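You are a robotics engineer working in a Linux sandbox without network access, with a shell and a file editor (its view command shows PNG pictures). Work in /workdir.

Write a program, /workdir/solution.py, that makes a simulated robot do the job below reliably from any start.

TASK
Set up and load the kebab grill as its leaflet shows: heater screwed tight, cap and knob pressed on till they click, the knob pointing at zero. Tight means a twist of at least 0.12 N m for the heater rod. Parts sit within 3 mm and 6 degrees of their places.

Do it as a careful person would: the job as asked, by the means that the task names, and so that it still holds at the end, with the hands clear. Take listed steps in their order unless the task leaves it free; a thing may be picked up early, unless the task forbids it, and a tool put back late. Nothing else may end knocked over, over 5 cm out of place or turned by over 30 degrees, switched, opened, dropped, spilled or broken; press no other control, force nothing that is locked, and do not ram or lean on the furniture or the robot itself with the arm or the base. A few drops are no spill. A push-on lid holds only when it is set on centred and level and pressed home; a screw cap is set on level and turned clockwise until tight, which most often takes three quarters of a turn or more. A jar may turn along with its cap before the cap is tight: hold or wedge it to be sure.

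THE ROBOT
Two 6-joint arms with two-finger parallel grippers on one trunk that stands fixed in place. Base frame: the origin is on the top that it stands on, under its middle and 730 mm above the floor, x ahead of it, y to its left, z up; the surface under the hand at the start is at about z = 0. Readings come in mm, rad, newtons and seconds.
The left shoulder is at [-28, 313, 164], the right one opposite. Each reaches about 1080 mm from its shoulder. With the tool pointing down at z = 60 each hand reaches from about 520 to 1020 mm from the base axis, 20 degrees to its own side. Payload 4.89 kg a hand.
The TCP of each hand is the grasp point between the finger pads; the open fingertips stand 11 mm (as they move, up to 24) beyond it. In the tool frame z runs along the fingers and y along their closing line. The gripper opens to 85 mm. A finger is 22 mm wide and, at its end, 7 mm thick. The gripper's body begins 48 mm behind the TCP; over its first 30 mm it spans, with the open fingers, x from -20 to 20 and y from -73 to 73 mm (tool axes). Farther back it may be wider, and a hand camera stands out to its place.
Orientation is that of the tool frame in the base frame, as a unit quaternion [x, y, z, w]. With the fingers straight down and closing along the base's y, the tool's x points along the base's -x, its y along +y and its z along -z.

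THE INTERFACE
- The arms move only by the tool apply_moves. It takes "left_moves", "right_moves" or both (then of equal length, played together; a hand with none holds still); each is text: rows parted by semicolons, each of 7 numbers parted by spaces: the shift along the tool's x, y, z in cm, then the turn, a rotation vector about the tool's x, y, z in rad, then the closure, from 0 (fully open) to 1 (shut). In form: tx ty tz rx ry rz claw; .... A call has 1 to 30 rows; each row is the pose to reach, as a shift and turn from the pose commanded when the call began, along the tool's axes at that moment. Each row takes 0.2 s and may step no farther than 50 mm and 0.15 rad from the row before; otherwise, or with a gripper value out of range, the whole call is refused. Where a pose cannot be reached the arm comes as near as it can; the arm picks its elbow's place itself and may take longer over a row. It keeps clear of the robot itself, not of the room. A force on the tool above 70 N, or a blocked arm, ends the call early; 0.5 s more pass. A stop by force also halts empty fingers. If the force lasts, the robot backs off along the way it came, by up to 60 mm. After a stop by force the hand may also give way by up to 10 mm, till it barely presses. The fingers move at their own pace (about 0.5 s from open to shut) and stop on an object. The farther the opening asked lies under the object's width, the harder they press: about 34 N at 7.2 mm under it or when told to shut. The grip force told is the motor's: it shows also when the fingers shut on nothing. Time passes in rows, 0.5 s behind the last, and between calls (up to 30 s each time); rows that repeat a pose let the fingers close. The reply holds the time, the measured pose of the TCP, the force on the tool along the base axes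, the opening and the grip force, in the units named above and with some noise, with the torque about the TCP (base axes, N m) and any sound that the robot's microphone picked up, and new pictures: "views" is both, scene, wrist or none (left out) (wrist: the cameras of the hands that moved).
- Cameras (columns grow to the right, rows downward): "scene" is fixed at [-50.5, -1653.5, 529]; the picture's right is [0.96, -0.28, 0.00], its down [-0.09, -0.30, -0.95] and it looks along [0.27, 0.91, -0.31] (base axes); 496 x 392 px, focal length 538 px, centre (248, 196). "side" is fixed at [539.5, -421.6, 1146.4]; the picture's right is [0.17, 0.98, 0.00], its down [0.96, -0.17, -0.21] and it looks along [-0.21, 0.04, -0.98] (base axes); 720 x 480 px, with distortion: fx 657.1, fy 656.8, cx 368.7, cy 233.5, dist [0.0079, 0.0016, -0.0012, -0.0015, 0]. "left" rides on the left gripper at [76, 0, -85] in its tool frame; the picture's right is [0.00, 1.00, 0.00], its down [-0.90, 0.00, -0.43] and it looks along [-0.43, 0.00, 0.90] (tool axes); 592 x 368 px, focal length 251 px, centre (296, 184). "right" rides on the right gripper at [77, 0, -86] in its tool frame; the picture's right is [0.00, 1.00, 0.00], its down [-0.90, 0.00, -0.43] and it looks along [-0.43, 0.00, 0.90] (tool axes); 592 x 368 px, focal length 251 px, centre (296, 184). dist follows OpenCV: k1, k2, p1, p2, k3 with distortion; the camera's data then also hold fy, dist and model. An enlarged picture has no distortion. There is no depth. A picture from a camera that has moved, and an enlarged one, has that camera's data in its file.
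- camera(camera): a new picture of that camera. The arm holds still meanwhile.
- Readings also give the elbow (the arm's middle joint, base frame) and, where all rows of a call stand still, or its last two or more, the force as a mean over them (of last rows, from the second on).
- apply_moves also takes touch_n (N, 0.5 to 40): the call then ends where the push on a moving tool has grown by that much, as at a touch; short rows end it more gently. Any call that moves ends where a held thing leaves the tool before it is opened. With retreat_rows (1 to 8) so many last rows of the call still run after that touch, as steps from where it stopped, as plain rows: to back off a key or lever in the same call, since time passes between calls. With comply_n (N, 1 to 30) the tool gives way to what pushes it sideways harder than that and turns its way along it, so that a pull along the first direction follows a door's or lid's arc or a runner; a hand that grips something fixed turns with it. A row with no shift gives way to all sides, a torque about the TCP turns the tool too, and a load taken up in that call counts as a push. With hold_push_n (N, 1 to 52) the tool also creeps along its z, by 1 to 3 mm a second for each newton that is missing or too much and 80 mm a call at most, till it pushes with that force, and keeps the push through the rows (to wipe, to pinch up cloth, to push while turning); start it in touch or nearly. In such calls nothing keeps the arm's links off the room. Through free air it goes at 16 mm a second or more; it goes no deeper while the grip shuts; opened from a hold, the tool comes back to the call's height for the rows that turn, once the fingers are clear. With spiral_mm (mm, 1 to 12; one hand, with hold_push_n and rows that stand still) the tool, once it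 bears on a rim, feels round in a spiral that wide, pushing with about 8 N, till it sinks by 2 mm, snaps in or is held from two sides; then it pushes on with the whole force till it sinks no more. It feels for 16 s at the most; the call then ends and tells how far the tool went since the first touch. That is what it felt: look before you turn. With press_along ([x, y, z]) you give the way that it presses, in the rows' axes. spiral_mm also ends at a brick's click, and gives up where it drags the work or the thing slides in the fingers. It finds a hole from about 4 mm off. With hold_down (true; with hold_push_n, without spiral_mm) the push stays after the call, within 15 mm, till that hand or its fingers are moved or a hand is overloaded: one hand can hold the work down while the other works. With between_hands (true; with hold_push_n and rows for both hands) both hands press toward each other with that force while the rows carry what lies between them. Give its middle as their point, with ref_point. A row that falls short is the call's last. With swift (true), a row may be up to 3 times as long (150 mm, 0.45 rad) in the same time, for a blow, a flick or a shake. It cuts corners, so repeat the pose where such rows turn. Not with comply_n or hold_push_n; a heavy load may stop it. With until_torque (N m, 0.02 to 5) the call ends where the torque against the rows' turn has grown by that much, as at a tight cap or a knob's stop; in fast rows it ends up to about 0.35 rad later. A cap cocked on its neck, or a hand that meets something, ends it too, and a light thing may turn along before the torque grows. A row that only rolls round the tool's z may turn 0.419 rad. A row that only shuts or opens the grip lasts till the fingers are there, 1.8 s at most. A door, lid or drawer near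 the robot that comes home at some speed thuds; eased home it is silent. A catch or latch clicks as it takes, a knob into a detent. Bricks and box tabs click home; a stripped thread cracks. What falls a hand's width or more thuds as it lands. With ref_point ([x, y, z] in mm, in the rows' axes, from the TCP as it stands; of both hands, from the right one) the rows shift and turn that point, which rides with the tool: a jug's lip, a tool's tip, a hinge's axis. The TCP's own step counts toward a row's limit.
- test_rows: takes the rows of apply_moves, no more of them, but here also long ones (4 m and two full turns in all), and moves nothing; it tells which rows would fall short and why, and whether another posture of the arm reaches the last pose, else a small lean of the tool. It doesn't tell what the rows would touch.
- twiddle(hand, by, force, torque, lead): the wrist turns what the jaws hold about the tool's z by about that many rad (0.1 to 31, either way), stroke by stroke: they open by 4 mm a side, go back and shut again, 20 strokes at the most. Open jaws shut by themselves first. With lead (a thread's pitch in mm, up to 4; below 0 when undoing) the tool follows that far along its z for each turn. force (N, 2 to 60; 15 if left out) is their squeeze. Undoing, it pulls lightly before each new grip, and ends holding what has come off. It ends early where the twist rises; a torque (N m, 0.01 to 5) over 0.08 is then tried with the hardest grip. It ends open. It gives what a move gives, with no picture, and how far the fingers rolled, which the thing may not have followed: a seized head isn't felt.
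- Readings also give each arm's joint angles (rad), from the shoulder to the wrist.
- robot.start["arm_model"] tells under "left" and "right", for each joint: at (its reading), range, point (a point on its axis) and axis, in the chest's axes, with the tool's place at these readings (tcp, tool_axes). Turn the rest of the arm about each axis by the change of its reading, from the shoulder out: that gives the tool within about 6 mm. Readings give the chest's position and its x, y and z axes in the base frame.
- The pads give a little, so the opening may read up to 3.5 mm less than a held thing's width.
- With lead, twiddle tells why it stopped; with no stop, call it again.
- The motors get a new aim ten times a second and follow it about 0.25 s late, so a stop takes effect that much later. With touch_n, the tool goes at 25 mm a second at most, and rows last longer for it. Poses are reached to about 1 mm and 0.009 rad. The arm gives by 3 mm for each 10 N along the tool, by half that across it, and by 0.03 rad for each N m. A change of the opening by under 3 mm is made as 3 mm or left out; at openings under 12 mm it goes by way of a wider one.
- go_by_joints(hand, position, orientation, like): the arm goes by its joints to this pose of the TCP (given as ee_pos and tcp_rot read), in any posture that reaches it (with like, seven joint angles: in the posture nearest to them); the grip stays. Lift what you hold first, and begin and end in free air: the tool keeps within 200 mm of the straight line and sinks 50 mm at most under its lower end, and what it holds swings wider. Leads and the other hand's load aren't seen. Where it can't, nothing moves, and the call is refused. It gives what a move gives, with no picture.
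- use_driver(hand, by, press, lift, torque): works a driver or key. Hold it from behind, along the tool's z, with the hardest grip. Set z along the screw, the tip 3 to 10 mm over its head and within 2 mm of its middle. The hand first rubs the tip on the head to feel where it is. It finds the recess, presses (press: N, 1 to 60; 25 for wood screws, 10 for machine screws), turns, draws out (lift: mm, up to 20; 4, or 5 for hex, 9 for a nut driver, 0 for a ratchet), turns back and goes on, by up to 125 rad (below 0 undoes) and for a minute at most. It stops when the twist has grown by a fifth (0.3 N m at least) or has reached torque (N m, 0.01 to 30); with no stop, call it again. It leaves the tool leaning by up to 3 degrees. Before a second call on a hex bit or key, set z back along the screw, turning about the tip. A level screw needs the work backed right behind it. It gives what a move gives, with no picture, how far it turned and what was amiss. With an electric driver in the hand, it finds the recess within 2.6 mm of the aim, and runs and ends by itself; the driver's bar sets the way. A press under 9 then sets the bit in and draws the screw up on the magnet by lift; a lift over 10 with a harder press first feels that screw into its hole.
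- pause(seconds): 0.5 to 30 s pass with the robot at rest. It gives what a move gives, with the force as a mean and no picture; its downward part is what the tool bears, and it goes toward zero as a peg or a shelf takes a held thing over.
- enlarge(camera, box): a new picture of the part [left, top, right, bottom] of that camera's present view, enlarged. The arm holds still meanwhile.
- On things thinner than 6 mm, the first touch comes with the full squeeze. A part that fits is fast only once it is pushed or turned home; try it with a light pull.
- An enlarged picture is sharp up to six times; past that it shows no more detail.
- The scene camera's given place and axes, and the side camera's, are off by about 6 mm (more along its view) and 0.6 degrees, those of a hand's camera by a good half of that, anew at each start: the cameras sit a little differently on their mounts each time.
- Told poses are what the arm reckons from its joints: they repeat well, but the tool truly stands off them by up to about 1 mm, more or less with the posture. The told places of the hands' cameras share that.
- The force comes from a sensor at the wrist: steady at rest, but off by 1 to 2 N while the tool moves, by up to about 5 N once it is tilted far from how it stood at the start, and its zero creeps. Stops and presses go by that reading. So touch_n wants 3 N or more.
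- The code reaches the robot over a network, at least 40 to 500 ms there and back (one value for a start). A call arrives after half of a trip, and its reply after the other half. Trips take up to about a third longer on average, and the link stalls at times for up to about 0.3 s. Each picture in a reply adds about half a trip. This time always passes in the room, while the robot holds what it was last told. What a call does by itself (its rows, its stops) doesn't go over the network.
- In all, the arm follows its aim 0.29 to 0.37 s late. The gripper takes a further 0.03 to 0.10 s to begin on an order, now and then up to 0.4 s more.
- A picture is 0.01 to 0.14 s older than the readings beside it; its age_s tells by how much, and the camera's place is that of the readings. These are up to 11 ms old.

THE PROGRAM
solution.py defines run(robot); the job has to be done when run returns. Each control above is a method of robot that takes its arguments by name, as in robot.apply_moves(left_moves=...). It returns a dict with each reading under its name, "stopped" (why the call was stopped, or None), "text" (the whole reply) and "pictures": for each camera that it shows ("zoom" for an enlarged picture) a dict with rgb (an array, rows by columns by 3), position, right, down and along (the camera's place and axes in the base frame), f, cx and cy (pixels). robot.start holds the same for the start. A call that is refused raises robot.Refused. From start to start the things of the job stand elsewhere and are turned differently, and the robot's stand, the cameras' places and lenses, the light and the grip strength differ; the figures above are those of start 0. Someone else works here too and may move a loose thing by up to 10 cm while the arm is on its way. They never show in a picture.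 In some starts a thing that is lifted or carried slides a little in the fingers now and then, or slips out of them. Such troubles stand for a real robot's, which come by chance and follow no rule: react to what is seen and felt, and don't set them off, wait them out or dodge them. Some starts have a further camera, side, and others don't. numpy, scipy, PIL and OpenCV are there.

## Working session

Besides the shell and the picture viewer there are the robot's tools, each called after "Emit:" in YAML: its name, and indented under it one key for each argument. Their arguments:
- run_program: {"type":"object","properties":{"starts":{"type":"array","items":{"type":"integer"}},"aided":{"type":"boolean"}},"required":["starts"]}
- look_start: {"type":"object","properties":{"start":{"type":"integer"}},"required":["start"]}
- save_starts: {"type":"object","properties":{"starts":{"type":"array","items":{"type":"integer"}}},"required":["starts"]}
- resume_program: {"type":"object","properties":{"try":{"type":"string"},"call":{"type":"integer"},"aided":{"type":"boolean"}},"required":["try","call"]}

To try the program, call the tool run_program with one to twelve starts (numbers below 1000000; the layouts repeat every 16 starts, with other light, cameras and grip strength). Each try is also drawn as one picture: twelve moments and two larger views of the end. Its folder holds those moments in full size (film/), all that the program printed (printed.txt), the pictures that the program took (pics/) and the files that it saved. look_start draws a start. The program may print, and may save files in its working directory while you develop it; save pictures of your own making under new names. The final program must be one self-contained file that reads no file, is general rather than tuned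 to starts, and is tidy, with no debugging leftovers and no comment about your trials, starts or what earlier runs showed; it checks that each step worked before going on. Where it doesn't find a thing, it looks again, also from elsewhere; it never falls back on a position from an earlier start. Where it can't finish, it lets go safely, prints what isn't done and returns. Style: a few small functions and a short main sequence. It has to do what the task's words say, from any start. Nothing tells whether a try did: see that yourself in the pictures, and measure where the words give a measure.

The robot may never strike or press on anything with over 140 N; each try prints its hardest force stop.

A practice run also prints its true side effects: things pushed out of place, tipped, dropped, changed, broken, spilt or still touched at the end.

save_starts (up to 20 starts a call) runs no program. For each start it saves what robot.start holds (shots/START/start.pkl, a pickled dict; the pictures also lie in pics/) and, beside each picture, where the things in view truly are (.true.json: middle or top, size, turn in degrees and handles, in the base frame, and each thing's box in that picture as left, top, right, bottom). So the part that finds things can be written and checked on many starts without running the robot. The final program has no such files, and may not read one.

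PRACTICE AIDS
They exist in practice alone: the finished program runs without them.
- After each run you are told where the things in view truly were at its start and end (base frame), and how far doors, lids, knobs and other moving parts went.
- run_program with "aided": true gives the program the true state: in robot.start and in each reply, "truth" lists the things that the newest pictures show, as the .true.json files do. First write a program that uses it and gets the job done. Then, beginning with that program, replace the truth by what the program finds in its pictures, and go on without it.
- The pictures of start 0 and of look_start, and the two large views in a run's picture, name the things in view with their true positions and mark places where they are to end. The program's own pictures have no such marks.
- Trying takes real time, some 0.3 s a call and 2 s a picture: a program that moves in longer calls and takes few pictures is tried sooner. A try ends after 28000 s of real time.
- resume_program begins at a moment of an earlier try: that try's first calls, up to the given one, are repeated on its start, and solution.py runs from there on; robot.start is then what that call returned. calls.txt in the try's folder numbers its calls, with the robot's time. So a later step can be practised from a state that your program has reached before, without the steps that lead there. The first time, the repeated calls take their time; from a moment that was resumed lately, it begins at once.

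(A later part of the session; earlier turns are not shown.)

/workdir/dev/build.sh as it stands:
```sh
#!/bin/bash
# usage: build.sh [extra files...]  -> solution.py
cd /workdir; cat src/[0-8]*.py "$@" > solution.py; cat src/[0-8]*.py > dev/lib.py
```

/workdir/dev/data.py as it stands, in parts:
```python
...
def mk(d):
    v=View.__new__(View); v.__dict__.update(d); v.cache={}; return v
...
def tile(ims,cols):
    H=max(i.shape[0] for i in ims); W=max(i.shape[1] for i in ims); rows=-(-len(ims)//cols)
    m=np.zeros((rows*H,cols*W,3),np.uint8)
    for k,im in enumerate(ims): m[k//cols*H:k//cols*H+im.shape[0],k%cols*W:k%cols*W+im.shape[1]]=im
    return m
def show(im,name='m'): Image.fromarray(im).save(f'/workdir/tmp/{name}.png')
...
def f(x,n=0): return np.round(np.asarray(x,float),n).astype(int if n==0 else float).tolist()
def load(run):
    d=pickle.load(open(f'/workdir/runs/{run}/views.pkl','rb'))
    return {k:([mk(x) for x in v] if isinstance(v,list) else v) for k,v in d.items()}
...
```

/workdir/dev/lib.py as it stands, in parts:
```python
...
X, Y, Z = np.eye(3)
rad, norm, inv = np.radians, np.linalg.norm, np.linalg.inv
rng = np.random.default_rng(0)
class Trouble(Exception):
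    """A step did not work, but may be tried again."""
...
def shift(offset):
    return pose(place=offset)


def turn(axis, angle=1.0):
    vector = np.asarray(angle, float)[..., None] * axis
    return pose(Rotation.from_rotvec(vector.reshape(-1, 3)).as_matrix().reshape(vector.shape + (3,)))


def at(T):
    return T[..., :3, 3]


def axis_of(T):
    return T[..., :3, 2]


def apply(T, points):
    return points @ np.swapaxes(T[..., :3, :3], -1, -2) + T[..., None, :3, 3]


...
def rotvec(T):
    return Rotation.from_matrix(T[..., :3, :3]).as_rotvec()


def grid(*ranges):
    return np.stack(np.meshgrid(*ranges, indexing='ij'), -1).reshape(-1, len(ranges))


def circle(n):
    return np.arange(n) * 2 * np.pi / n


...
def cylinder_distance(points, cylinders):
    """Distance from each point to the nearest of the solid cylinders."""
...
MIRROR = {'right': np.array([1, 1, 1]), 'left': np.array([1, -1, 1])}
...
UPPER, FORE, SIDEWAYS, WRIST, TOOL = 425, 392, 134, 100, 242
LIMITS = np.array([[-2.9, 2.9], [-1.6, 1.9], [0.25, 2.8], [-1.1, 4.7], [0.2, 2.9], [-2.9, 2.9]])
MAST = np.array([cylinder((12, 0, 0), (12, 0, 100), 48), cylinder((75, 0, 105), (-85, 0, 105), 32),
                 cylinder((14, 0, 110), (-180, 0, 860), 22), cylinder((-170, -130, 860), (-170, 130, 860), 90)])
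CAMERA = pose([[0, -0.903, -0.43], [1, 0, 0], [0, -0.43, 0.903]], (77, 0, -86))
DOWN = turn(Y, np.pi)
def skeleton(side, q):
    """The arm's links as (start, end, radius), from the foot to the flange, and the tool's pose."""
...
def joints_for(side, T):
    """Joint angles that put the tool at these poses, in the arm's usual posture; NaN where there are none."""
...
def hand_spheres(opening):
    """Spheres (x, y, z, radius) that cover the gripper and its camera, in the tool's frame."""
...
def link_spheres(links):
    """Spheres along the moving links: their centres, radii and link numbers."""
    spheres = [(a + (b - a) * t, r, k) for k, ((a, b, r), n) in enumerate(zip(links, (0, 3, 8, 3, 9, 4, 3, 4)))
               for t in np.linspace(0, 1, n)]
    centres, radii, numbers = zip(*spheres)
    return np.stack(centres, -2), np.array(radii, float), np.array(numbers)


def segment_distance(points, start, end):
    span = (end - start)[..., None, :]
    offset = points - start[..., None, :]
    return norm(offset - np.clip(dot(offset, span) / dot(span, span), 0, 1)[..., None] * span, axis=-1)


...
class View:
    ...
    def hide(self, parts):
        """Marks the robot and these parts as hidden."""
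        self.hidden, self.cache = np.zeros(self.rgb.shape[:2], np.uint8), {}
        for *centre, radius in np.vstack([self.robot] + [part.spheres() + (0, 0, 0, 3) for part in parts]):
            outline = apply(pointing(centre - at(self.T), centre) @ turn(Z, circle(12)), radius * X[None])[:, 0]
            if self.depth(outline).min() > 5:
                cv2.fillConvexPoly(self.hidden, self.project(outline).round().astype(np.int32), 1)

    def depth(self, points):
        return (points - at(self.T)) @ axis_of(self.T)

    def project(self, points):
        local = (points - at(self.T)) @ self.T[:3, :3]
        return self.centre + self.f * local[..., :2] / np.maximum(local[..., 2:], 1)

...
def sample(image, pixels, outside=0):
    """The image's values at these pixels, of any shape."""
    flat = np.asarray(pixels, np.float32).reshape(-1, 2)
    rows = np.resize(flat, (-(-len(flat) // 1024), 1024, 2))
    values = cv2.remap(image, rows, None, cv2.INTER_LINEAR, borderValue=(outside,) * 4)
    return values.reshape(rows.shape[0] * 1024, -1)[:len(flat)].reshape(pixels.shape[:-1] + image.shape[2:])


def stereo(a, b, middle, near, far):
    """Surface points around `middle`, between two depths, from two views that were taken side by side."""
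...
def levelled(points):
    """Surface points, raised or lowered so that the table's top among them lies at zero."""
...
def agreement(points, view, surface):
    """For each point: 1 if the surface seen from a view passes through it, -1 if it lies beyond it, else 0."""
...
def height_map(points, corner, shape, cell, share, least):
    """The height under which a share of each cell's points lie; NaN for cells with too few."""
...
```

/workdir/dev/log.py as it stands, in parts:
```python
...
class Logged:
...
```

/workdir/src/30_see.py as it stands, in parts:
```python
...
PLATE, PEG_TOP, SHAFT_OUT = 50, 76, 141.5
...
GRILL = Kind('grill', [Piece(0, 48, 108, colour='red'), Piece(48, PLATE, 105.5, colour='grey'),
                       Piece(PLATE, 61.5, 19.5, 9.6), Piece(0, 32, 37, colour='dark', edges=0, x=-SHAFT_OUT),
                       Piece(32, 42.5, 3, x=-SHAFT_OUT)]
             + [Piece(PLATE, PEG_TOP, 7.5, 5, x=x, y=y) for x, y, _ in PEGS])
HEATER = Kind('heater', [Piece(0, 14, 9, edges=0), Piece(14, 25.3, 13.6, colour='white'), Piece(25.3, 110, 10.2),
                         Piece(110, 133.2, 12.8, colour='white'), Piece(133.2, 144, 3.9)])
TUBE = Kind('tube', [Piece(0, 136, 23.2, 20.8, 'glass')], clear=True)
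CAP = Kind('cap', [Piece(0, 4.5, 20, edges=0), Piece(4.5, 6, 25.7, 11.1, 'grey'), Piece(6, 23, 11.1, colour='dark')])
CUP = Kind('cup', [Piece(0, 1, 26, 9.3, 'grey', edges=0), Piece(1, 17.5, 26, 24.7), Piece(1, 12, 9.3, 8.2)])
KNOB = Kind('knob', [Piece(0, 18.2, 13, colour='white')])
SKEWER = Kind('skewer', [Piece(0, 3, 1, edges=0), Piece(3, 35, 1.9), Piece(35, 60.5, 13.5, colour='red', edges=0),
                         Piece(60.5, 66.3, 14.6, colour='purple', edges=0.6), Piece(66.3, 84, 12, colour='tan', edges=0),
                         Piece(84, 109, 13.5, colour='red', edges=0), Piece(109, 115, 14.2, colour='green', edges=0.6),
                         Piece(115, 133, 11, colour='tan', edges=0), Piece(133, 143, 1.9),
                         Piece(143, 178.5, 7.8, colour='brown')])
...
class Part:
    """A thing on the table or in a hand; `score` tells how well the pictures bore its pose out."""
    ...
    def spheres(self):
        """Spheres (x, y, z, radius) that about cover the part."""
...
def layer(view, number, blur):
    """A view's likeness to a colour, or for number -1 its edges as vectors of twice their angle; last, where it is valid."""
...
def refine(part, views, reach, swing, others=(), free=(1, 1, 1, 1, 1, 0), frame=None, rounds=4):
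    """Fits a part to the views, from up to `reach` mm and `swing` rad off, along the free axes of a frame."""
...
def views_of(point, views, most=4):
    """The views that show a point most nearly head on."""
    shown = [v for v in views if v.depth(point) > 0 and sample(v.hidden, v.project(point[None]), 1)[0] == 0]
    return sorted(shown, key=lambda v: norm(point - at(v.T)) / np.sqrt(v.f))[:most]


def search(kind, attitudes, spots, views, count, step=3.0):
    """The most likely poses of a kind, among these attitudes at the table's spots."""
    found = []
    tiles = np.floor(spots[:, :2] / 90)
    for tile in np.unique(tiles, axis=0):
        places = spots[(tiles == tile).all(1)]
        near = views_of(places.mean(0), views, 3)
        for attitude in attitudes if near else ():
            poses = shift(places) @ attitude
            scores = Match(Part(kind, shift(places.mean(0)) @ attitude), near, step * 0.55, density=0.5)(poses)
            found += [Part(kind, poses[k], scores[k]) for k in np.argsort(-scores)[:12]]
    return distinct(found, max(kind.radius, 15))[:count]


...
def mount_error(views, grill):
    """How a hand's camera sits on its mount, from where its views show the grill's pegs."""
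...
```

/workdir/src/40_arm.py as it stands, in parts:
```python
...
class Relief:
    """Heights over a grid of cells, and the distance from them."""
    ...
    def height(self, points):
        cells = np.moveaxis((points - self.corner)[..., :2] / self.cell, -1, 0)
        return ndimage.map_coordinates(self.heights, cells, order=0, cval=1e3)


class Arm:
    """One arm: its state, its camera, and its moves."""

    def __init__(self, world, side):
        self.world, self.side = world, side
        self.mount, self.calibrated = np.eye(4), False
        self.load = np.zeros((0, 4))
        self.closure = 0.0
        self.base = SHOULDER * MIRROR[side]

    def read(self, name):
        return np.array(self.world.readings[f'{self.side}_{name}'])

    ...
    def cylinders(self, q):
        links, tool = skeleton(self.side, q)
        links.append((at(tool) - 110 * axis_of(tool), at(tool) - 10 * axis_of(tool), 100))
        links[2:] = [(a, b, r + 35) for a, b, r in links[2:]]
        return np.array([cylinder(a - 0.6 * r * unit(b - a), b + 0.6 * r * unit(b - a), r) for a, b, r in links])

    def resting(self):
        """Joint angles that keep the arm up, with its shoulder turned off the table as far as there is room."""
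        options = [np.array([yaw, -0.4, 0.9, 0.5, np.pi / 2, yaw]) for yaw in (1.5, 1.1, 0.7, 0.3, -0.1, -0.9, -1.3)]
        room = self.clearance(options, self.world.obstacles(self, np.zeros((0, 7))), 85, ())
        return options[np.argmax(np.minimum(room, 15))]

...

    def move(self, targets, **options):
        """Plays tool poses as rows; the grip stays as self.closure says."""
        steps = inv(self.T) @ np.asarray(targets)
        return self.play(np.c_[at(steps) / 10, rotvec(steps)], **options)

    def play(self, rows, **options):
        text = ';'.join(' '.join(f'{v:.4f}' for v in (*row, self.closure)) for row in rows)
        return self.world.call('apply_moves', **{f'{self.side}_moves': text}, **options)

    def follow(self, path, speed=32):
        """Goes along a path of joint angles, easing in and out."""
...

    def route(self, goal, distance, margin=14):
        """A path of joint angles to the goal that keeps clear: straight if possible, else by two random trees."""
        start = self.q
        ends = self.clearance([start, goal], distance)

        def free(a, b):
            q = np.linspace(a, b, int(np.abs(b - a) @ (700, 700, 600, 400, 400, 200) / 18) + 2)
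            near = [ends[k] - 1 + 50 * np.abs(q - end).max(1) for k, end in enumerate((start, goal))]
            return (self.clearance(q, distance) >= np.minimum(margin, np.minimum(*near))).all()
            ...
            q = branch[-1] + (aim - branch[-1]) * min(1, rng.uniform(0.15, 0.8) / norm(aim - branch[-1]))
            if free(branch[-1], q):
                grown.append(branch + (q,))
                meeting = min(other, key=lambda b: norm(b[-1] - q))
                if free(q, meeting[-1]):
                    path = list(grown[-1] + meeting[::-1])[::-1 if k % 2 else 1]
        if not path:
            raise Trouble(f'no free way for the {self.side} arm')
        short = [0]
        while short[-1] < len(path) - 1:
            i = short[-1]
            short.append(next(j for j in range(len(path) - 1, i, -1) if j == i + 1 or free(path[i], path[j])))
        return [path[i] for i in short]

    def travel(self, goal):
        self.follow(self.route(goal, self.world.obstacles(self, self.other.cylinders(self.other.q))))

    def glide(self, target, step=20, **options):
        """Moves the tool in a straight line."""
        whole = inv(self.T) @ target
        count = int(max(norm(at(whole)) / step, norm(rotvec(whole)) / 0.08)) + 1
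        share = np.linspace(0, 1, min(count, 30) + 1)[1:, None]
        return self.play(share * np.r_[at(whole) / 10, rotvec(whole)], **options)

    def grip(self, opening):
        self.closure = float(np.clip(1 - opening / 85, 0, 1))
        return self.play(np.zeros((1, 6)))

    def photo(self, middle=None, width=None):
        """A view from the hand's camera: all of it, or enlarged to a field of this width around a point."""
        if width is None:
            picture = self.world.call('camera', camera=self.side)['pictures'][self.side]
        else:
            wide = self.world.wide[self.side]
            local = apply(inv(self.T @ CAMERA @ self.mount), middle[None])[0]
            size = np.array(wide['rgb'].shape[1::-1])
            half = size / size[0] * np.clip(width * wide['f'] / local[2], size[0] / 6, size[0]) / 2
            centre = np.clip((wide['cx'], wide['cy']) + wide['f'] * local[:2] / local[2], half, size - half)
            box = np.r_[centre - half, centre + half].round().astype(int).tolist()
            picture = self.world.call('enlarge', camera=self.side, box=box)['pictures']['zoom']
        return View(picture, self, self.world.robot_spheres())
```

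```bash
cd /workdir && python3 - <<'E'
p='src/30_see.py'; s=open(p).read()
s=s.replace('''        near = views_of(places.mean(0), views, 3)
        for attitude in attitudes if near else ():''','''        near = views_of(places.mean(0) + at(attitudes[0] @ kind.middle) * Z, views, 4)
        for attitude in attitudes if len(near) >= min(len(views), 2) else ():''')
open(p,'w').write(s)

p='src/40_arm.py'; s=open(p).read()
s=s.replace('''        self.load = np.zeros((0, 4))
        self.closure = 0.0
''','''        self.held, self.grasp, self.closure = None, np.eye(4), 0.0
''').replace("self.mount, self.calibrated = np.eye(4), False","self.mount = np.eye(4)")
s=s.replace('''"""One arm: its state, its camera, and its moves."""''','''"""One arm: its state, its camera, and its moves; `grasp` is the held part's pose in the tool's frame."""''')
a=s.index("    def resting(self):"); b=s.index("    def move(self")
s=s[:a]+'''    def yaw_range(self, yaw, solids):
        """How far the shoulder can turn either way from a yaw before it meets one of the solids."""
        q = np.outer(np.arange(-2.9, 2.9, 0.05), np.eye(6)[0])
        centres, radii, numbers = link_spheres(skeleton(self.side, q)[0])
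        blocked = q[(cylinder_distance(centres, solids) - radii)[:, numbers == 1].min(1) < 5, 0]
        return blocked[blocked < yaw].max(initial=-3), blocked[blocked >= yaw].min(initial=3)

    def resting(self):
        """Joint angles that keep the arm up, with its shoulder turned off the table as far as there is room."""
        options = np.array([[yaw, -0.4, 0.9, 0.5, np.pi / 2, yaw] for yaw in (1.5, 1.1, 0.7, 0.3, -0.1, -0.9, -1.3, -2.2)])
        low, high = self.yaw_range(self.q[0], self.world.solids())
        room = self.clearance(options, self.world.obstacles(self, np.zeros((0, 7))), 85)
        return options[np.argmax(np.minimum(room, 10) + 1e4 * ((low < options[:, 0]) & (options[:, 0] < high)))]

    def rest(self):
        if np.abs(self.q - self.resting()).max() > 0.1:
            self.travel(self.resting())

    def gaps(self, q, distance, opening=None):
        """How far the spheres of arm, hand and load keep from the robot and from `distance`, and their radii.

        With an opening given, the hand counts as empty."""
        hand = hand_spheres(self.read('opening') if opening is None else opening)
        if self.held and opening is None:
            hand = np.vstack([hand, Part(self.held.kind, self.grasp).spheres()])
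        links, tool = skeleton(self.side, q)
        centres, radii, numbers = link_spheres(links)
        centres = np.concatenate([centres, apply(tool, hand[:, :3])], 1)
        radii, numbers = np.r_[radii, hand[:, 3]], np.r_[numbers, np.full(len(hand), 8)]
        gaps = distance(centres)
        for k, first in ((0, 4), (1, 5), (2, 5), (4, 7)):
            a, b, r = links[k]
            gaps[:, numbers >= first] = np.minimum(gaps, segment_distance(centres, a, b) - r)[:, numbers >= first]
        head = (at(tool) - TOOL * axis_of(tool) - self.base) * MIRROR[self.side]
        gaps[:, 3] = np.minimum(gaps[:, 3], head[:, 0] * np.cos(q[:, 0]) + head[:, 1] * np.sin(q[:, 0]) + 20)
        return gaps - radii - np.clip(radii / 6 - 1, 0, 5), radii

    def clearance(self, q, distance, opening=None):
        q = np.reshape(q, (-1, 6))
        return np.where(np.isfinite(q).all(1), self.gaps(np.nan_to_num(q), distance, opening)[0].min(1), -1e3)

'''+s[b:]
a=s.index("    def route(self"); b=s.index("        short = [0]")
s=s[:a]+'''    def route(self, goal, distance, margin=12):
        """A path of joint angles to the goal that keeps clear: straight, over the top, or by two random trees."""
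        start = self.q
        ends = self.clearance([start, goal], distance)

        def free(a, b):
            q = np.linspace(a, b, int(np.nan_to_num(np.abs(b - a)) @ (700, 700, 600, 400, 400, 200) / 15) + 2)
            near = [ends[k] - 1 + 50 * np.abs(q - end).max(1) for k, end in enumerate((start, goal))]
            least = np.fmin(margin, np.minimum(*near))
            return all((self.clearance(q[k::4], distance) >= least[k::4]).all() for k in range(min(4, len(q))))

        trees = [[(start,)], [(goal,)]]
        for tree, rise in product(trees, (50, 110, 180)):
            q = joints_for(self.side, shift(rise * Z) @ skeleton(self.side, tree[0][0])[1])
            tree += [tree[-1] + (q,)] if free(tree[-1][-1], q) else []
        pairs = sorted(product(*trees), key=lambda pair: len(pair[0]) + len(pair[1]))
        path = next((a + b[::-1] for a, b in pairs if free(a[-1], b[-1])), None)
        for k in range(1200):
            if path:
                break
            grown, other = trees[k % 2], trees[1 - k % 2]
            aim = np.clip(start + (goal - start) * rng.random() + rng.normal(size=6) * (0.4 + k / 600), *LIMITS.T)
            branch = min(grown, key=lambda b: norm(b[-1] - aim))
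            q = branch[-1] + (aim - branch[-1]) * min(1, rng.uniform(0.15, 0.8) / norm(aim - branch[-1]))
            if free(branch[-1], q):
                grown.append(branch + (q,))
                meeting = min(other, key=lambda b: norm(b[-1] - q))
                if free(q, meeting[-1]):
                    path = (grown[-1] + meeting[::-1])[::-1 if k % 2 else 1]
        if not path:
            raise Trouble(f'no free way for the {self.side} arm')
'''+s[b:]
s=s.replace('''    def grip(self, opening):
        self.closure = float(np.clip(1 - opening / 85, 0, 1))
        return self.play(np.zeros((1, 6)))
''','''    def grip(self, opening):
        closure, self.closure = self.closure, float(np.clip(1 - opening / 85, 0, 1))
        if closure != self.closure:
            self.play(np.zeros((1, 6)))

    def holding(self):
        """The held part, where it is now."""
        return Part(self.held.kind, self.T @ self.grasp)
''')
s=s.replace('''        if width is None:
            picture''','''        self.world.call('pause', seconds=0.5)
        if width is None:
            picture''')
open(p,'w').write(s)
E
cat > src/35_detect.py <<'E'


# How many there are of each kind, and the least score that counts as seeing one, in the order of their claims.
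STOCK = {CAP: (1, 0.36), HEATER: (1, 0.3), KNOB: (1, 0.38), CUP: (8, 0.27), TUBE: (1, 0.2), SKEWER: (8, 0.15)}


def lying(kind, count):
    return shift(kind.radius * Z) @ turn(Z, circle(count)) @ turn(Y, np.pi / 2) @ inv(kind.middle)


def attitudes_of(kind):
    """The ways in which a kind may rest, in groups from the most likely on."""
    standing, over = [np.eye(4)], [shift(kind.length * Z) @ DOWN]
    if kind is SKEWER:
        pitch, yaw = grid([0, 0.35], circle(24)).T
        return [turn(Z, yaw) @ turn(Y, np.pi / 2 - pitch) @ shift(-112 * Z)]
    return {HEATER: [[shift(7 * Z)], lying(kind, 32)], TUBE: [standing, lying(kind, 36)[:18]],
            KNOB: [standing, lying(kind, 16)[:8]]}.get(kind, [standing, over])


def spots_for(kind, views, box):
    """Where to search in a box (two corners), and how far apart; a skewer is searched for by its green ring."""
    step = 5 if kind is TUBE else 3
    spots = grid(*(np.arange(*ends, step) for ends in np.transpose(box)), [15, 35, 55] if kind is SKEWER else [5])
    if kind is not SKEWER:
        return spots, step
    green = sum(sample(layer(view, 0, 1), view.project(spots)) for view in views)
    return spots[green[:, 0] > 0.35 * green[:, 1] + 0.1], step


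def overlap(part, others):
    pairs = [pair for other in others for pair in ((part, other), (other, part))]
    return any(cylinder_distance(a.middle[None], b.solids())[0] < 4 for a, b in pairs)


def detect(kind, views, box, known, wanted, plausible):
    """Up to `wanted` parts of a kind that the views show within a box, besides the known things."""
    for view in views:
        view.hide([part for part in known if kind in (TUBE, KNOB) and part.kind is not GRILL])
    spots, step = spots_for(kind, views, box)
    found, fits = [], []
    for attitudes in attitudes_of(kind) if len(spots) else ():
        if sum(part.score > 1.25 * STOCK[kind][1] for part in found) < wanted or kind is TUBE:
            rough = [p for p in search(kind, attitudes, spots, views, 80, step) if plausible(p) and not overlap(p, known)]
            fits += [refine(part, views_of(part.middle, views), 9, 0.25 if kind in (SKEWER, CUP) else 0.08, known)
                     for part in rough[:3 * wanted + 5]]
            found = []
            for part in sorted(fits, key=lambda p: -p.score):
                if part.score > STOCK[kind][1] and plausible(part) and not overlap(part, known + found):
                    found.append(part)
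    for view in views:
        view.hide(())
    return found[:wanted]
E
cat > src/50_world.py <<'E'


class World:
    """The robot, and all that it knows of the table: the parts, the room's relief, and the finer one of the ground."""
    CORNER, SIZE, UNSEEN, BOARD = np.array([-300, -1500]), np.array([1100, 2600]), 300, 10

    def __init__(self, robot):
        self.robot, self.readings = robot, dict(robot.start)
        self.wide = dict(robot.start['pictures'])
        self.left, self.right = self.arms = [Arm(self, 'left'), Arm(self, 'right')]
        self.grill, self.parts, self.mirages = None, [], []
        self.bounds = np.array([[-420, -1300], [720, 560]], float)
        self.ground = np.full(self.SIZE // 4, np.nan)
        self.scan([])

    def call(self, name, **arguments):
        try:
            reply = getattr(self.robot, name)(**arguments)
        except self.robot.Refused as refusal:
            raise Trouble(f'{name} was refused: {refusal}')
        self.readings.update(reply)
        return reply

    def all(self, kind):
        return [part for part in self.parts if part.kind is kind]

    def loose(self, kind):
        return [part for part in self.all(kind) if not part.placed]

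    def besides(self, part):
        return [other for other in self.parts if other is not part]

    def solids(self):
        standing = [part for part in self.parts if all(part is not arm.held for arm in self.arms)]
        return np.vstack([MAST] + [part.solids() for part in standing])

    def robot_spheres(self):
        mast = [(*(c[:3] + (c[3:6] - c[:3]) * t), c[6] + 3) for c in MAST[:3]
                for t in np.linspace(0, 1, int(norm(c[3:6] - c[:3]) / 25))]
        return np.vstack([mast] + [arm.spheres() for arm in self.arms])

    def unknown(self, points, gap):
        """Which points lie on none of the known parts."""
        result = np.ones(len(points), bool)
        for part in self.parts:
            near = np.flatnonzero(norm(points - part.middle, axis=1) < part.kind.length / 2 + 2 * part.kind.radius + 40)
            result[near] &= cylinder_distance(points[near], part.solids()) > gap * (1 + part.kind.clear)
        return result

    def scan(self, pairs):
        """Maps the table from pairs of views from high up; a point counts if more pairs bear it out than see through it."""
        scans = [(a, levelled(stereo(a, b, middle, 0.4 * a.depth(middle), a.depth(middle) + 80))) for a, b, middle in pairs]
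        self.points = np.vstack([np.zeros((0, 3))] + [off_robot(surface[::3], view) for view, surface in scans])
        self.votes = sum((agreement(self.points, *scan) for scan in scans), np.zeros(len(self.points)))
        self.map_room()

    def map_room(self):
        """Builds the reliefs of all that is not a known part; what no view has reached counts as high."""
        self.points[~self.unknown(self.points, 14), 2] = 0
        cells = self.SIZE // 10
        heights = height_map(self.points[self.votes >= 2], self.CORNER, cells, 10, 0.75, 3)
        places = self.CORNER + 10 * grid(*map(np.arange, cells)).reshape(*cells, 2)
        self.seen = ndimage.binary_fill_holes(ndimage.binary_closing(np.isfinite(heights), iterations=2))
        far = np.min([norm(places - arm.base[:2], axis=-1) for arm in self.arms], 0) > 300
        heights = ndimage.grey_opening(np.nan_to_num(heights), 2)
        heights[~self.seen & far & (places[..., 0] > 250)] = self.UNSEEN
        close = ndimage.map_coordinates(np.isfinite(self.ground), np.indices(cells) * 2.5, order=0)
        self.room = Relief(np.where(heights > np.where(close, 70, 20), heights, -1), self.CORNER, 10, 100)
        self.rough = heights
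        ground = np.minimum(np.nan_to_num(self.ground), 80)
        self.floor = Relief(np.select([ground < 5.5, ground < 17], [-1, self.BOARD], ground), self.CORNER, 4, 24)

    def scan_closely(self, a, b, middle):
        """Takes the ground's heights around a point from two close views, and corrects the room's by them."""
        surface = stereo(a, b, middle, 0.5 * a.depth(middle), (a.depth(middle) + middle[2]) * 1.2)
        tall = self.points[:, 2] > 15
        self.votes[tall] += 2 * np.minimum(agreement(self.points[tall], a, surface), 0)
        surface = off_robot(surface[::2], a)
        shown, heights = (height_map(points, self.CORNER, self.ground.shape, 4, 0.4, 4)
                          for points in (surface, surface[self.unknown(surface, 6)]))
        nearest = ndimage.distance_transform_edt(np.isnan(heights), return_distances=False, return_indices=True)
        filled = np.where(np.isnan(heights), ndimage.minimum_filter(heights[tuple(nearest)], 5), heights)
        shown = ndimage.binary_fill_holes(ndimage.binary_closing(np.isfinite(shown), iterations=3))
        self.ground = np.where(ndimage.binary_erosion(shown, iterations=2), ndimage.median_filter(filled, 3), self.ground)
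        self.map_room()

    def obstacles(self, arm, other=None):
        """The distance function of all that an arm has to keep clear of; the other arm rests unless it is given."""
        solids = np.vstack([self.solids(), arm.other.cylinders(arm.other.resting()) if other is None else other])
        low = solids[:, [2, 5]].max(1) + solids[:, 6] < 200

        def distance(points):
            inside = np.minimum(points[..., :2] - self.bounds[0], self.bounds[1] - points[..., :2]).min(-1)
            gaps = np.min([inside, points[..., 2], cylinder_distance(points, solids[~low]), self.room.distance(points)], 0)
            near = points[..., 2] < 290
            gaps[near] = np.min([gaps[near], cylinder_distance(points[near], solids[low]), self.floor.distance(points[near])], 0)
            return gaps
        return distance

    def plausible(self, part):
        """Whether a part could lie where it seems to: within reach of the table, and not on some other thing."""
        ring = part.middle + (part.kind.radius + 25) * apply(turn(Z, circle(24)), X[None])[:, 0]
        clutter = self.room.height(ring)
        return ((clutter > 25) & (clutter < self.UNSEEN)).mean() < 0.35 and not overlap(part, [m for m in self.mirages if m.kind is part.kind])

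    def take_stock(self, kinds, views, box):
        for kind in kinds:
            missing = STOCK[kind][0] - len(self.all(kind))
            self.parts += detect(kind, views, box, self.parts, missing, self.plausible) if missing else []
        self.map_room()

    def stations(self, arm, middle, distance, base, wish):
        """Pairs of joint angles from which an arm's camera sees a point, with their costs."""
        angles = grid(rad([0, 18, 36]), circle(8), circle(12))
        angles = angles[(angles[:, 0] > 0) | (angles[:, 1] == 0)]
        sights = turn(Z, angles[:, 1]) @ turn(Y, angles[:, 0]) @ turn(Z, angles[:, 2] - angles[:, 1]) @ DOWN
        tools = [shift(middle) @ sights @ shift([s * base / 2, 0, -distance]) @ turn(X, -rad(11)) @ inv(CAMERA)
                 for s in (-1, 1)]
        q = joints_for(arm.side, np.stack(tools, 1))
        cost = wish(sights) + 0.5 * np.abs(q[:, 0] - arm.q) @ (1, 1, 1, 0.5, 0.5, 0.3)
        low, high = arm.yaw_range(arm.q[0], self.solids())
        usable = (np.abs(q[:, 0] - q[:, 1]).max(1) < 0.7) & (low < q[:, 0, 0]) & (q[:, 0, 0] < high)
        return [(cost[k], arm, q[k]) for k in np.flatnonzero(usable)]

    def look(self, middle, distance, widths, arms=None, base=60, wish=lambda sights: 12 * (1 + sights[:, 2, 2])):
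        """Views of a point from a hand's camera, from one place or from two that lie `base` apart."""
        arms = arms or self.arms
        clear = {arm: self.obstacles(arm) for arm in arms}
        options = [(cost + more / 30, arm, q) for arm in arms for more in (0, 70, 160)
                   for cost, arm, q in self.stations(arm, middle, distance + more, base, wish)]
        for _, arm, q in sorted(options, key=lambda option: option[0]):
            if self.in_sight(arm, q, middle) and arm.clearance(q, clear[arm], 85).min() > 12:
                break
        else:
            raise Trouble('no place to look from')
        if len(self.parts) > 1:
            arm.other.rest()
        arm.grip(85)
        arm.travel(q[0])
        views = [arm.photo(middle, width) for width in widths]
        if base:
            arm.follow([arm.q, q[1]])
            views += [arm.photo(middle, width) for width in widths]
        return views

    def in_sight(self, arm, q, middle):
        links, tools = skeleton(arm.side, q)
        line = middle + (at(tools @ CAMERA)[:, None] - middle) * np.linspace(0.2, 0.9, 12)[:, None]
        tall = [p.solids() for p in self.parts if p.upright and norm((p.middle - middle)[:2]) > 20 and p.kind.length > 100]
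        solids = np.vstack([MAST, arm.other.cylinders(arm.other.resting())] + tall)
        return min(cylinder_distance(line, solids).min(), *((segment_distance(line, a, b) - r).min() for a, b, r in links[:6])) > 12

    def move_grill(self, T):
        """Notes the grill's new pose, for it and for what sits on it."""
        change = T @ inv(self.grill.T)
        for part in self.parts:
            part.T = change @ part.T if part.placed else part.T


def off_robot(points, view):
    """The points that do not lie on the robot as it stood for a view."""
    for *centre, radius in view.robot[view.robot[:, 2] - view.robot[:, 3] < World.UNSEEN]:
        points = points[norm(points - centre, axis=1) > radius + 15]
    return points[points[:, 2] > -15]
E
cat > src/55_survey.py <<'E'


# ---------------------------------------------------------------- taking stock

def find_grill(world):
    """Raises both hands and finds the grill in what they see, from other places if need be."""
    for arm in world.arms:
        arm.glide(shift(100 * Z) @ arm.T, 30)
    for more in (0, 0.4, -0.4):
        for arm in world.arms:
            arm.travel(np.array([arm.q[0] + more, 0.05, 0.9, 0.95, np.pi / 2, arm.q[0] + more]))
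        views = [arm.photo() for arm in world.arms]
        spots = grid(np.arange(200, 560, 8), np.arange(-800, 400, 8), [0])
        fits = [refine(p, views, 12, 0.08, free=(1, 1, 0, 0, 0, 1)) for view in views for p in search(GRILL, [np.eye(4)], spots, [view], 2, 8)]
        world.grill = max(fits, key=lambda fit: fit.score)
        if world.grill.score > 0.14:
            world.grill.placed = True
            world.parts = [world.grill]
            world.bounds[1, 1] = max(world.grill.middle[1] + 900, 540)
            return
    raise Trouble('the grill was not found')


def calibrate(world, arm):
    """Finds how an arm's camera sits on its mount, from views of the grill from all round."""
    views, middle = [], at(world.grill.T) + PLATE * Z
    for k in range(5):
        wanted = turn(Z, 2.5 * k) @ turn(Y, rad(20)) @ turn(Z, -1.25 * k) @ DOWN
        views += world.look(middle, 230 + 110 * (k % 2), [390], [arm], 0,
                            lambda sights: 12 * norm(rotvec(inv(wanted) @ sights), axis=1))
    arm.mount = mount_error(views, world.grill)
    return views


def usual_box(world, kind):
    """Where a kind is likely to lie: the skewers right of the grill, the other parts left of it."""
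    y = world.grill.middle[1]
    return [(0, y - 600), (640, y + 200)] if kind is SKEWER else [(-40, y + 40), (690, y + 620)]


def survey(world):
    """Maps the table, calibrates both cameras and takes stock of the parts."""
    find_grill(world)
    pairs, y = [], world.grill.middle[1]
    for offset in (390, 130, -130, -390):
        arm = world.left if offset > 0 and y < -300 else world.right
        if arm is world.right:
            world.left.rest()
        middle = np.array([330, y + offset, 0])
        views = world.look(middle, 560, [None, 780], [arm], 70, lambda s: 12 * (1 + s[:, 2, 2]) + 8 * (1 - abs(s[:, 0, 0])))
        pairs += [(*views[::2], middle), (*views[1::2], middle)]
    views = [view for pair in pairs for view in pair[:2]]
    world.scan(pairs)
    world.take_stock(list(STOCK)[:-1], views, usual_box(world, CUP))
    close = calibrate(world, world.right) + calibrate(world, world.left)
    for view in views + close:
        view.T = view.told @ getattr(world, view.side).mount
    world.grill.T = refine(world.grill, close, 10, 0.05, free=(1, 1, 0, 0, 0, 1), rounds=6).T
    world.parts = [world.grill]
    world.scan(pairs)
    for kind in STOCK:
        world.take_stock([kind], views, usual_box(world, kind))
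    return views
E
cat > dev/m_stock.py <<'E'

import pickle, time
def dump(w,name,extra=None):
    d={k:v for k,v in w.__dict__.items() if k not in('robot','room','floor','arms','left','right','parts','grill','mirages')}
    d['readings']={k:v for k,v in w.readings.items() if k not in('pictures',)}
    d['parts']=[(p.kind.name,p.T,p.score,p.placed) for p in w.parts]; d['mirages']=[(p.kind.name,p.T,p.score,p.placed) for p in w.mirages]
    d['armstate']=[(a.mount,a.closure) for a in w.arms]; d['extra']=extra; d['points']=w.points.astype(np.float32)
    pickle.dump(d,open(name,'wb'))
def run(robot):
    t=time.time(); w=World(Logged(robot))
    try: views=survey(w)
    except Trouble as e: print('trouble',e); views=[]
    for v in views: v.cache={}
    dump(w,f'ck_{w.robot.n}.pkl',[v.__dict__ for v in views])
    print(round(time.time()-t),[len(w.all(k)) for k in STOCK],[(p.middle-w.grill.middle*Y).round().tolist() for p in w.all(TUBE)])
E
dev/build.sh dev/log.py dev/m_stock.py; python3 -c "import solution"
```

```text
(no output)
```

Emit:
run_program:
  starts: [13,15]

```text
start 13: the program ran to its end; ended at 179 s after 83 calls; force stops 0; side effects: none; picture: runs/015_start13/film.png
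truly, at the start (base frame, mm): grill base middle [357.0, -391.0, 38.0], turned -89.0 degrees; drip cup middle [105.0, -84.0, 9.0], turned -33.0 degrees; lamb skewer middle [384.0, -603.0, 15.0], turned -177.0 degrees; drip cup middle [313.0, -225.0, 19.0], turned 90.0 degrees; lamb skewer middle [375.0, -810.0, 18.0], turned 144.0 degrees; drip cup middle [291.0, -153.0, 19.0], turned -91.0 degrees; lamb skewer middle [410.0, -705.0, 17.0], turned -61.0 degrees; drip cup middle [274.0, -68.0, 19.0], turned 71.0 degrees; lamb skewer middle [434.0, -575.0, 15.0], turned 32.0 degrees; drip cup middle [101.0, 5.0, 9.0], turned -110.0 degrees; lamb skewer middle [172.0, -462.0, 15.0], turned -6.0 degrees; drip cup middle [167.0, -324.0, 9.0], turned -81.0 degrees; lamb skewer middle [195.0, -646.0, 15.0], turned -19.0 degrees; drip cup middle [67.0, -260.0, 9.0], turned 157.0 degrees; lamb skewer middle [301.0, -622.0, 32.0], turned 142.0 degrees; drip cup middle [431.0, 62.0, 9.0], turned -125.0 degrees
truly, at the end (base frame, mm): grill base middle [357.0, -391.0, 38.0], turned -89.0 degrees; drip cup middle [105.0, -84.0, 9.0], turned -33.0 degrees; lamb skewer middle [384.0, -603.0, 15.0], turned -177.0 degrees; drip cup middle [313.0, -225.0, 19.0], turned 90.0 degrees; lamb skewer middle [375.0, -810.0, 18.0], turned 144.0 degrees; drip cup middle [291.0, -153.0, 19.0], turned -91.0 degrees; lamb skewer middle [410.0, -705.0, 17.0], turned -61.0 degrees; drip cup middle [274.0, -68.0, 19.0], turned 71.0 degrees; lamb skewer middle [434.0, -575.0, 15.0], turned 32.0 degrees; drip cup middle [101.0, 5.0, 9.0], turned -110.0 degrees; lamb skewer middle [172.0, -462.0, 15.0], turned -6.0 degrees; drip cup middle [167.0, -324.0, 9.0], turned -81.0 degrees; lamb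 skewer middle [195.0, -646.0, 15.0], turned -19.0 degrees; drip cup middle [67.0, -260.0, 9.0], turned 157.0 degrees; lamb skewer middle [301.0, -622.0, 32.0], turned 142.0 degrees; drip cup middle [431.0, 62.0, 9.0], turned -125.0 degrees
193 [1, 1, 1, 8, 1, 3] [[250.0, 601.0, 71.0]]

start 15: the program ran to its end; ended at 189 s after 82 calls; force stops 0; side effects: none; picture: runs/015_start15/film.png
truly, at the start (base frame, mm): grill base middle [303.0, -296.0, 38.0], turned -89.0 degrees; drip cup middle [83.0, -185.0, 9.0], turned -78.0 degrees; lamb skewer middle [407.0, -591.0, 15.0], turned 81.0 degrees; drip cup middle [269.0, -109.0, 19.0], turned 171.0 degrees; lamb skewer middle [344.0, -522.0, 32.0], turned -2.0 degrees; drip cup middle [131.0, 15.0, 9.0], turned -151.0 degrees; lamb skewer middle [405.0, -639.0, 15.0], turned 61.0 degrees; drip cup middle [515.0, -24.0, 9.0], turned 2.0 degrees; lamb skewer middle [164.0, -661.0, 15.0], turned -50.0 degrees; drip cup middle [87.0, 126.0, 9.0], turned 44.0 degrees; lamb skewer middle [431.0, -557.0, 15.0], turned 84.0 degrees; drip cup middle [252.0, 22.0, 19.0], turned -2.0 degrees; lamb skewer middle [315.0, -735.0, 21.0], turned -148.0 degrees; drip cup middle [237.0, 89.0, 19.0], turned 90.0 degrees; lamb skewer middle [375.0, -743.0, 15.0], turned -3.0 degrees; drip cup middle [421.0, 179.0, 9.0], turned 161.0 degrees
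truly, at the end (base frame, mm): grill base middle [303.0, -296.0, 38.0], turned -89.0 degrees; drip cup middle [83.0, -185.0, 9.0], turned -78.0 degrees; lamb skewer middle [407.0, -591.0, 15.0], turned 81.0 degrees; drip cup middle [269.0, -109.0, 19.0], turned 171.0 degrees; lamb skewer middle [344.0, -522.0, 32.0], turned -2.0 degrees; drip cup middle [131.0, 15.0, 9.0], turned -151.0 degrees; lamb skewer middle [405.0, -639.0, 15.0], turned 61.0 degrees; drip cup middle [515.0, -24.0, 9.0], turned 2.0 degrees; lamb skewer middle [164.0, -661.0, 15.0], turned -50.0 degrees; drip cup middle [87.0, 126.0, 9.0], turned 44.0 degrees; lamb skewer middle [431.0, -557.0, 15.0], turned 84.0 degrees; drip cup middle [252.0, 22.0, 19.0], turned -2.0 degrees; lamb skewer middle [315.0, -735.0, 21.0], turned -148.0 degrees; drip cup middle [237.0, 89.0, 19.0], turned 90.0 degrees; lamb skewer middle [375.0, -743.0, 15.0], turned -3.0 degrees; drip cup middle [421.0, 179.0, 9.0], turned 161.0 degrees
192 [1, 1, 1, 8, 1, 5] [[246.0, 614.0, 69.0]]
```

```bash
cd /workdir && cat > dev/ck.py <<'E'
import pickle
KINDS={k.name:k for k in [GRILL,*STOCK]}
def dump(w,name,extra=None):
    d={k:v for k,v in w.__dict__.items() if k not in('robot','room','floor','arms','left','right','parts','grill','mirages')}
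    d['readings']={k:v for k,v in w.readings.items() if k not in('pictures',)}
    for k in('parts','mirages'): d[k]=[{**p.__dict__,'kind':p.kind.name} for p in getattr(w,k)]
    d['armstate']=[(a.mount,a.closure) for a in w.arms]; d['extra']=extra; d['points']=w.points.astype(np.float32)
    pickle.dump(d,open(name,'wb'))
def restore(name,robot=None):
    d=pickle.load(open(name,'rb')); w=World.__new__(World); w.__dict__.update(d); w.robot=robot
    w.points=w.points.astype(float)
    w.left,w.right=w.arms=[Arm(w,'left'),Arm(w,'right')]
    for a,(m,c) in zip(w.arms,d['armstate']): a.mount,a.closure=m,c
    for k in('parts','mirages'): setattr(w,k,[Part(**{**p,'kind':KINDS[p['kind']]}) if isinstance(p,dict) else Part(KINDS[p[0]],*p[1:]) for p in d[k]])
    w.grill=w.parts[0]
    if robot: w.readings.update(robot.start)
    w.map_room(); return w
E
cat >> dev/data.py <<'E'
exec(open('/workdir/dev/ck.py').read())
def world(run,first=True):
    fs=sorted(glob.glob(f'/workdir/runs/{run}/ck_*.pkl'),key=lambda s:int(s.split('_')[-1][:-4]))
    w=restore(fs[0] if first is True else fs[-1] if first is False else f'/workdir/runs/{run}/ck_{first}.pkl')
    return w,[mk(x) for x in w.extra or []]
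E
cat > tmp/t.py <<'E'
import sys; sys.path.insert(0,'dev')
from data import *
ims=[]
for r in ('015_start13','015_start15'):
    w,vs=world(r); gy=w.grill.middle[1]
    ims+=[vs[1].rgb,vs[3].rgb]
    h=w.room.heights[20:100,int((gy+1500)/10)-65:int((gy+1500)/10)+75][::-1,::-1]
    ims.append(cv2.resize(cv2.applyColorMap(np.uint8(np.clip(h*1.5,0,255)),cv2.COLORMAP_TURBO)[...,::-1].copy(),None,fx=4,fy=4,interpolation=0))
    known=[p for p in w.parts if p.kind not in(SKEWER,TUBE)]
    print([(f(p.middle-gy*Y),f(p.score,2)) for p in detect(TUBE,vs,usual_box(w,CUP),known,4,w.plausible)])
    print([f(p.score,2) for p in detect(SKEWER,vs,usual_box(w,SKEWER),known,12,lambda p:True)])
show(tile(ims,3))
E
python3 tmp/t.py
```

```text
[([250, 601, 71], 0.29), ([645, 175, 83], 0.27), ([516, 446, 69], 0.22), ([432, 594, 72], 0.21)]
[0.29, 0.27, 0.17]
[([246, 614, 69], 0.32), ([593, 322, 70], 0.32), ([440, 619, 68], 0.31), ([544, 577, 71], 0.29)]
[0.33, 0.27, 0.27, 0.25, 0.24, 0.24, 0.24]
```

View /workdir/tmp/m.png

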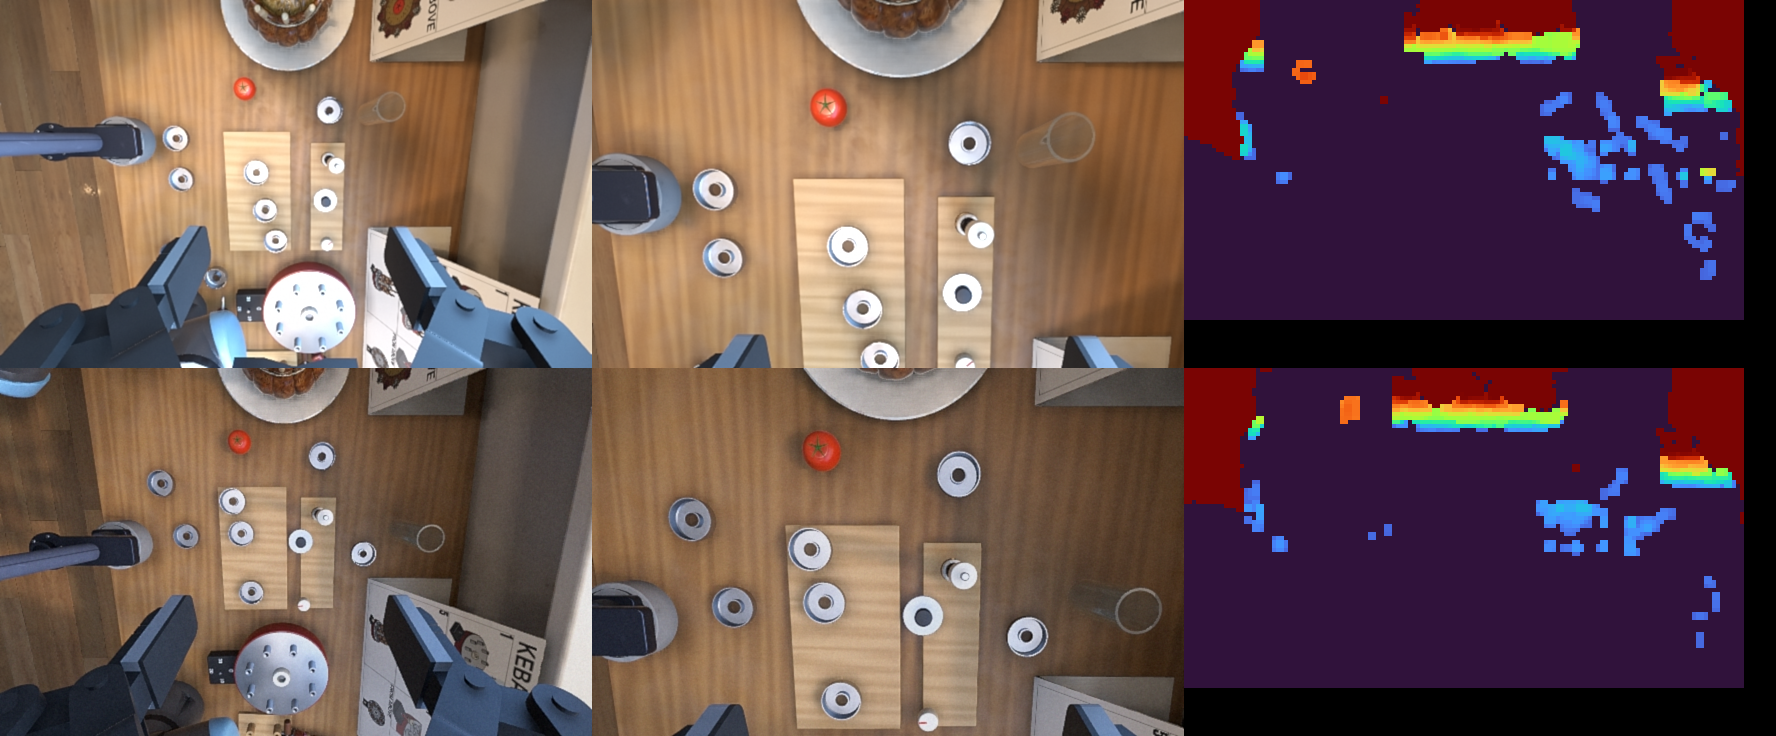

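```bash
cd /workdir && python3 - <<'E'
p='src/35_detect.py'; s=open(p).read()
s=s.replace('''    green = sum(sample(layer(view, 0, 1), view.project(spots)) for view in views)
    return spots[green[:, 0] > 0.35 * green[:, 1] + 0.1], step''','''    green = np.sort([sample(layer(view, 0, 0.6), view.project(spots))[:, 0] for view in views], 0)
    return spots[green[-2] > 0.27], step''')
s=s.replace('''def detect(kind, views, box, known, wanted, plausible):''','''def detect(kind, views, box, known, wanted, credit):''')
a=s.index("            rough = [p for p in search"); b=s.index("    for view in views:\n        view.hide(())")
s=s[:a]+'''            rough = [part for part in search(kind, attitudes, spots, views, 100, step) if not overlap(part, known)]
            for part in sorted(rough, key=lambda p: -p.score * credit(p))[:3 * wanted + 5]:
                fits.append(refine(part, views_of(part.middle, views), 9, 0.25 if kind in (SKEWER, CUP) else 0.08, known))
                fits[-1].score *= credit(fits[-1])
            found = []
            for part in sorted(fits, key=lambda p: -p.score):
                if part.score > STOCK[kind][1] and not overlap(part, known + found):
                    found.append(part)
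'''+s[b:]
s=s.replace("TUBE: (1, 0.2)","TUBE: (1, 0.15)")
open(p,'w').write(s)
p='src/50_world.py'; s=open(p).read()
a=s.index("    def plausible("); b=s.index("    def take_stock")
s=s[:a]+'''    def credit(self, part):
        """How far the room's relief speaks for a part: it stands clear of other things, and shows there if it is tall."""
        if overlap(part, [mirage for mirage in self.mirages if mirage.kind is part.kind]):
            return 0
        ring = apply(turn(Z, circle(24)), X[None])[:, 0]
        around, rim = (self.room.height(part.middle + (part.kind.radius + more) * ring) for more in (25, -4))
        crowded = (around > 60).mean() > 0.35
        missing = part.kind is TUBE and part.upright and not (np.abs(rim - 140) < 30).any()
        return 0.5 if crowded or missing else 1

'''+s[b:]
s=s.replace("self.plausible","self.credit").replace("        self.rough = heights\n","")
open(p,'w').write(s)
E
dev/build.sh
cat > tmp/t.py <<'E'
import sys; sys.path.insert(0,'dev')
from data import *
for r in sys.argv[1:]:
    w,vs=world(r); gy=w.grill.middle[1]
    known=[p for p in w.parts if p.kind not in(SKEWER,TUBE)]; t=time.time()
    print([(f(p.middle-gy*Y),f(p.score,2)) for p in detect(TUBE,vs,usual_box(w,CUP),known,3,w.credit)],time.time()-t)
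    print([f(p.score,2) for p in detect(SKEWER,vs,usual_box(w,SKEWER),known,10,w.credit)],time.time()-t)
E
python3 tmp/t.py 015_start13 & python3 tmp/t.py 015_start15; wait
```

```text
[([594, 322, 69], 0.32), ([251, 604, 25], 0.17), ([579, 148, 71], 0.16)] 24.720966577529907
[0.33, 0.3, 0.27, 0.27, 0.27, 0.27, 0.25, 0.24] 39.39777231216431
[([516, 446, 69], 0.22), ([258, 589, 28], 0.19), ([279, 385, 41], 0.16)] 24.747400522232056
[0.3, 0.3, 0.3, 0.29, 0.28, 0.27, 0.23, 0.21, 0.17, 0.16] 40.61393642425537
```

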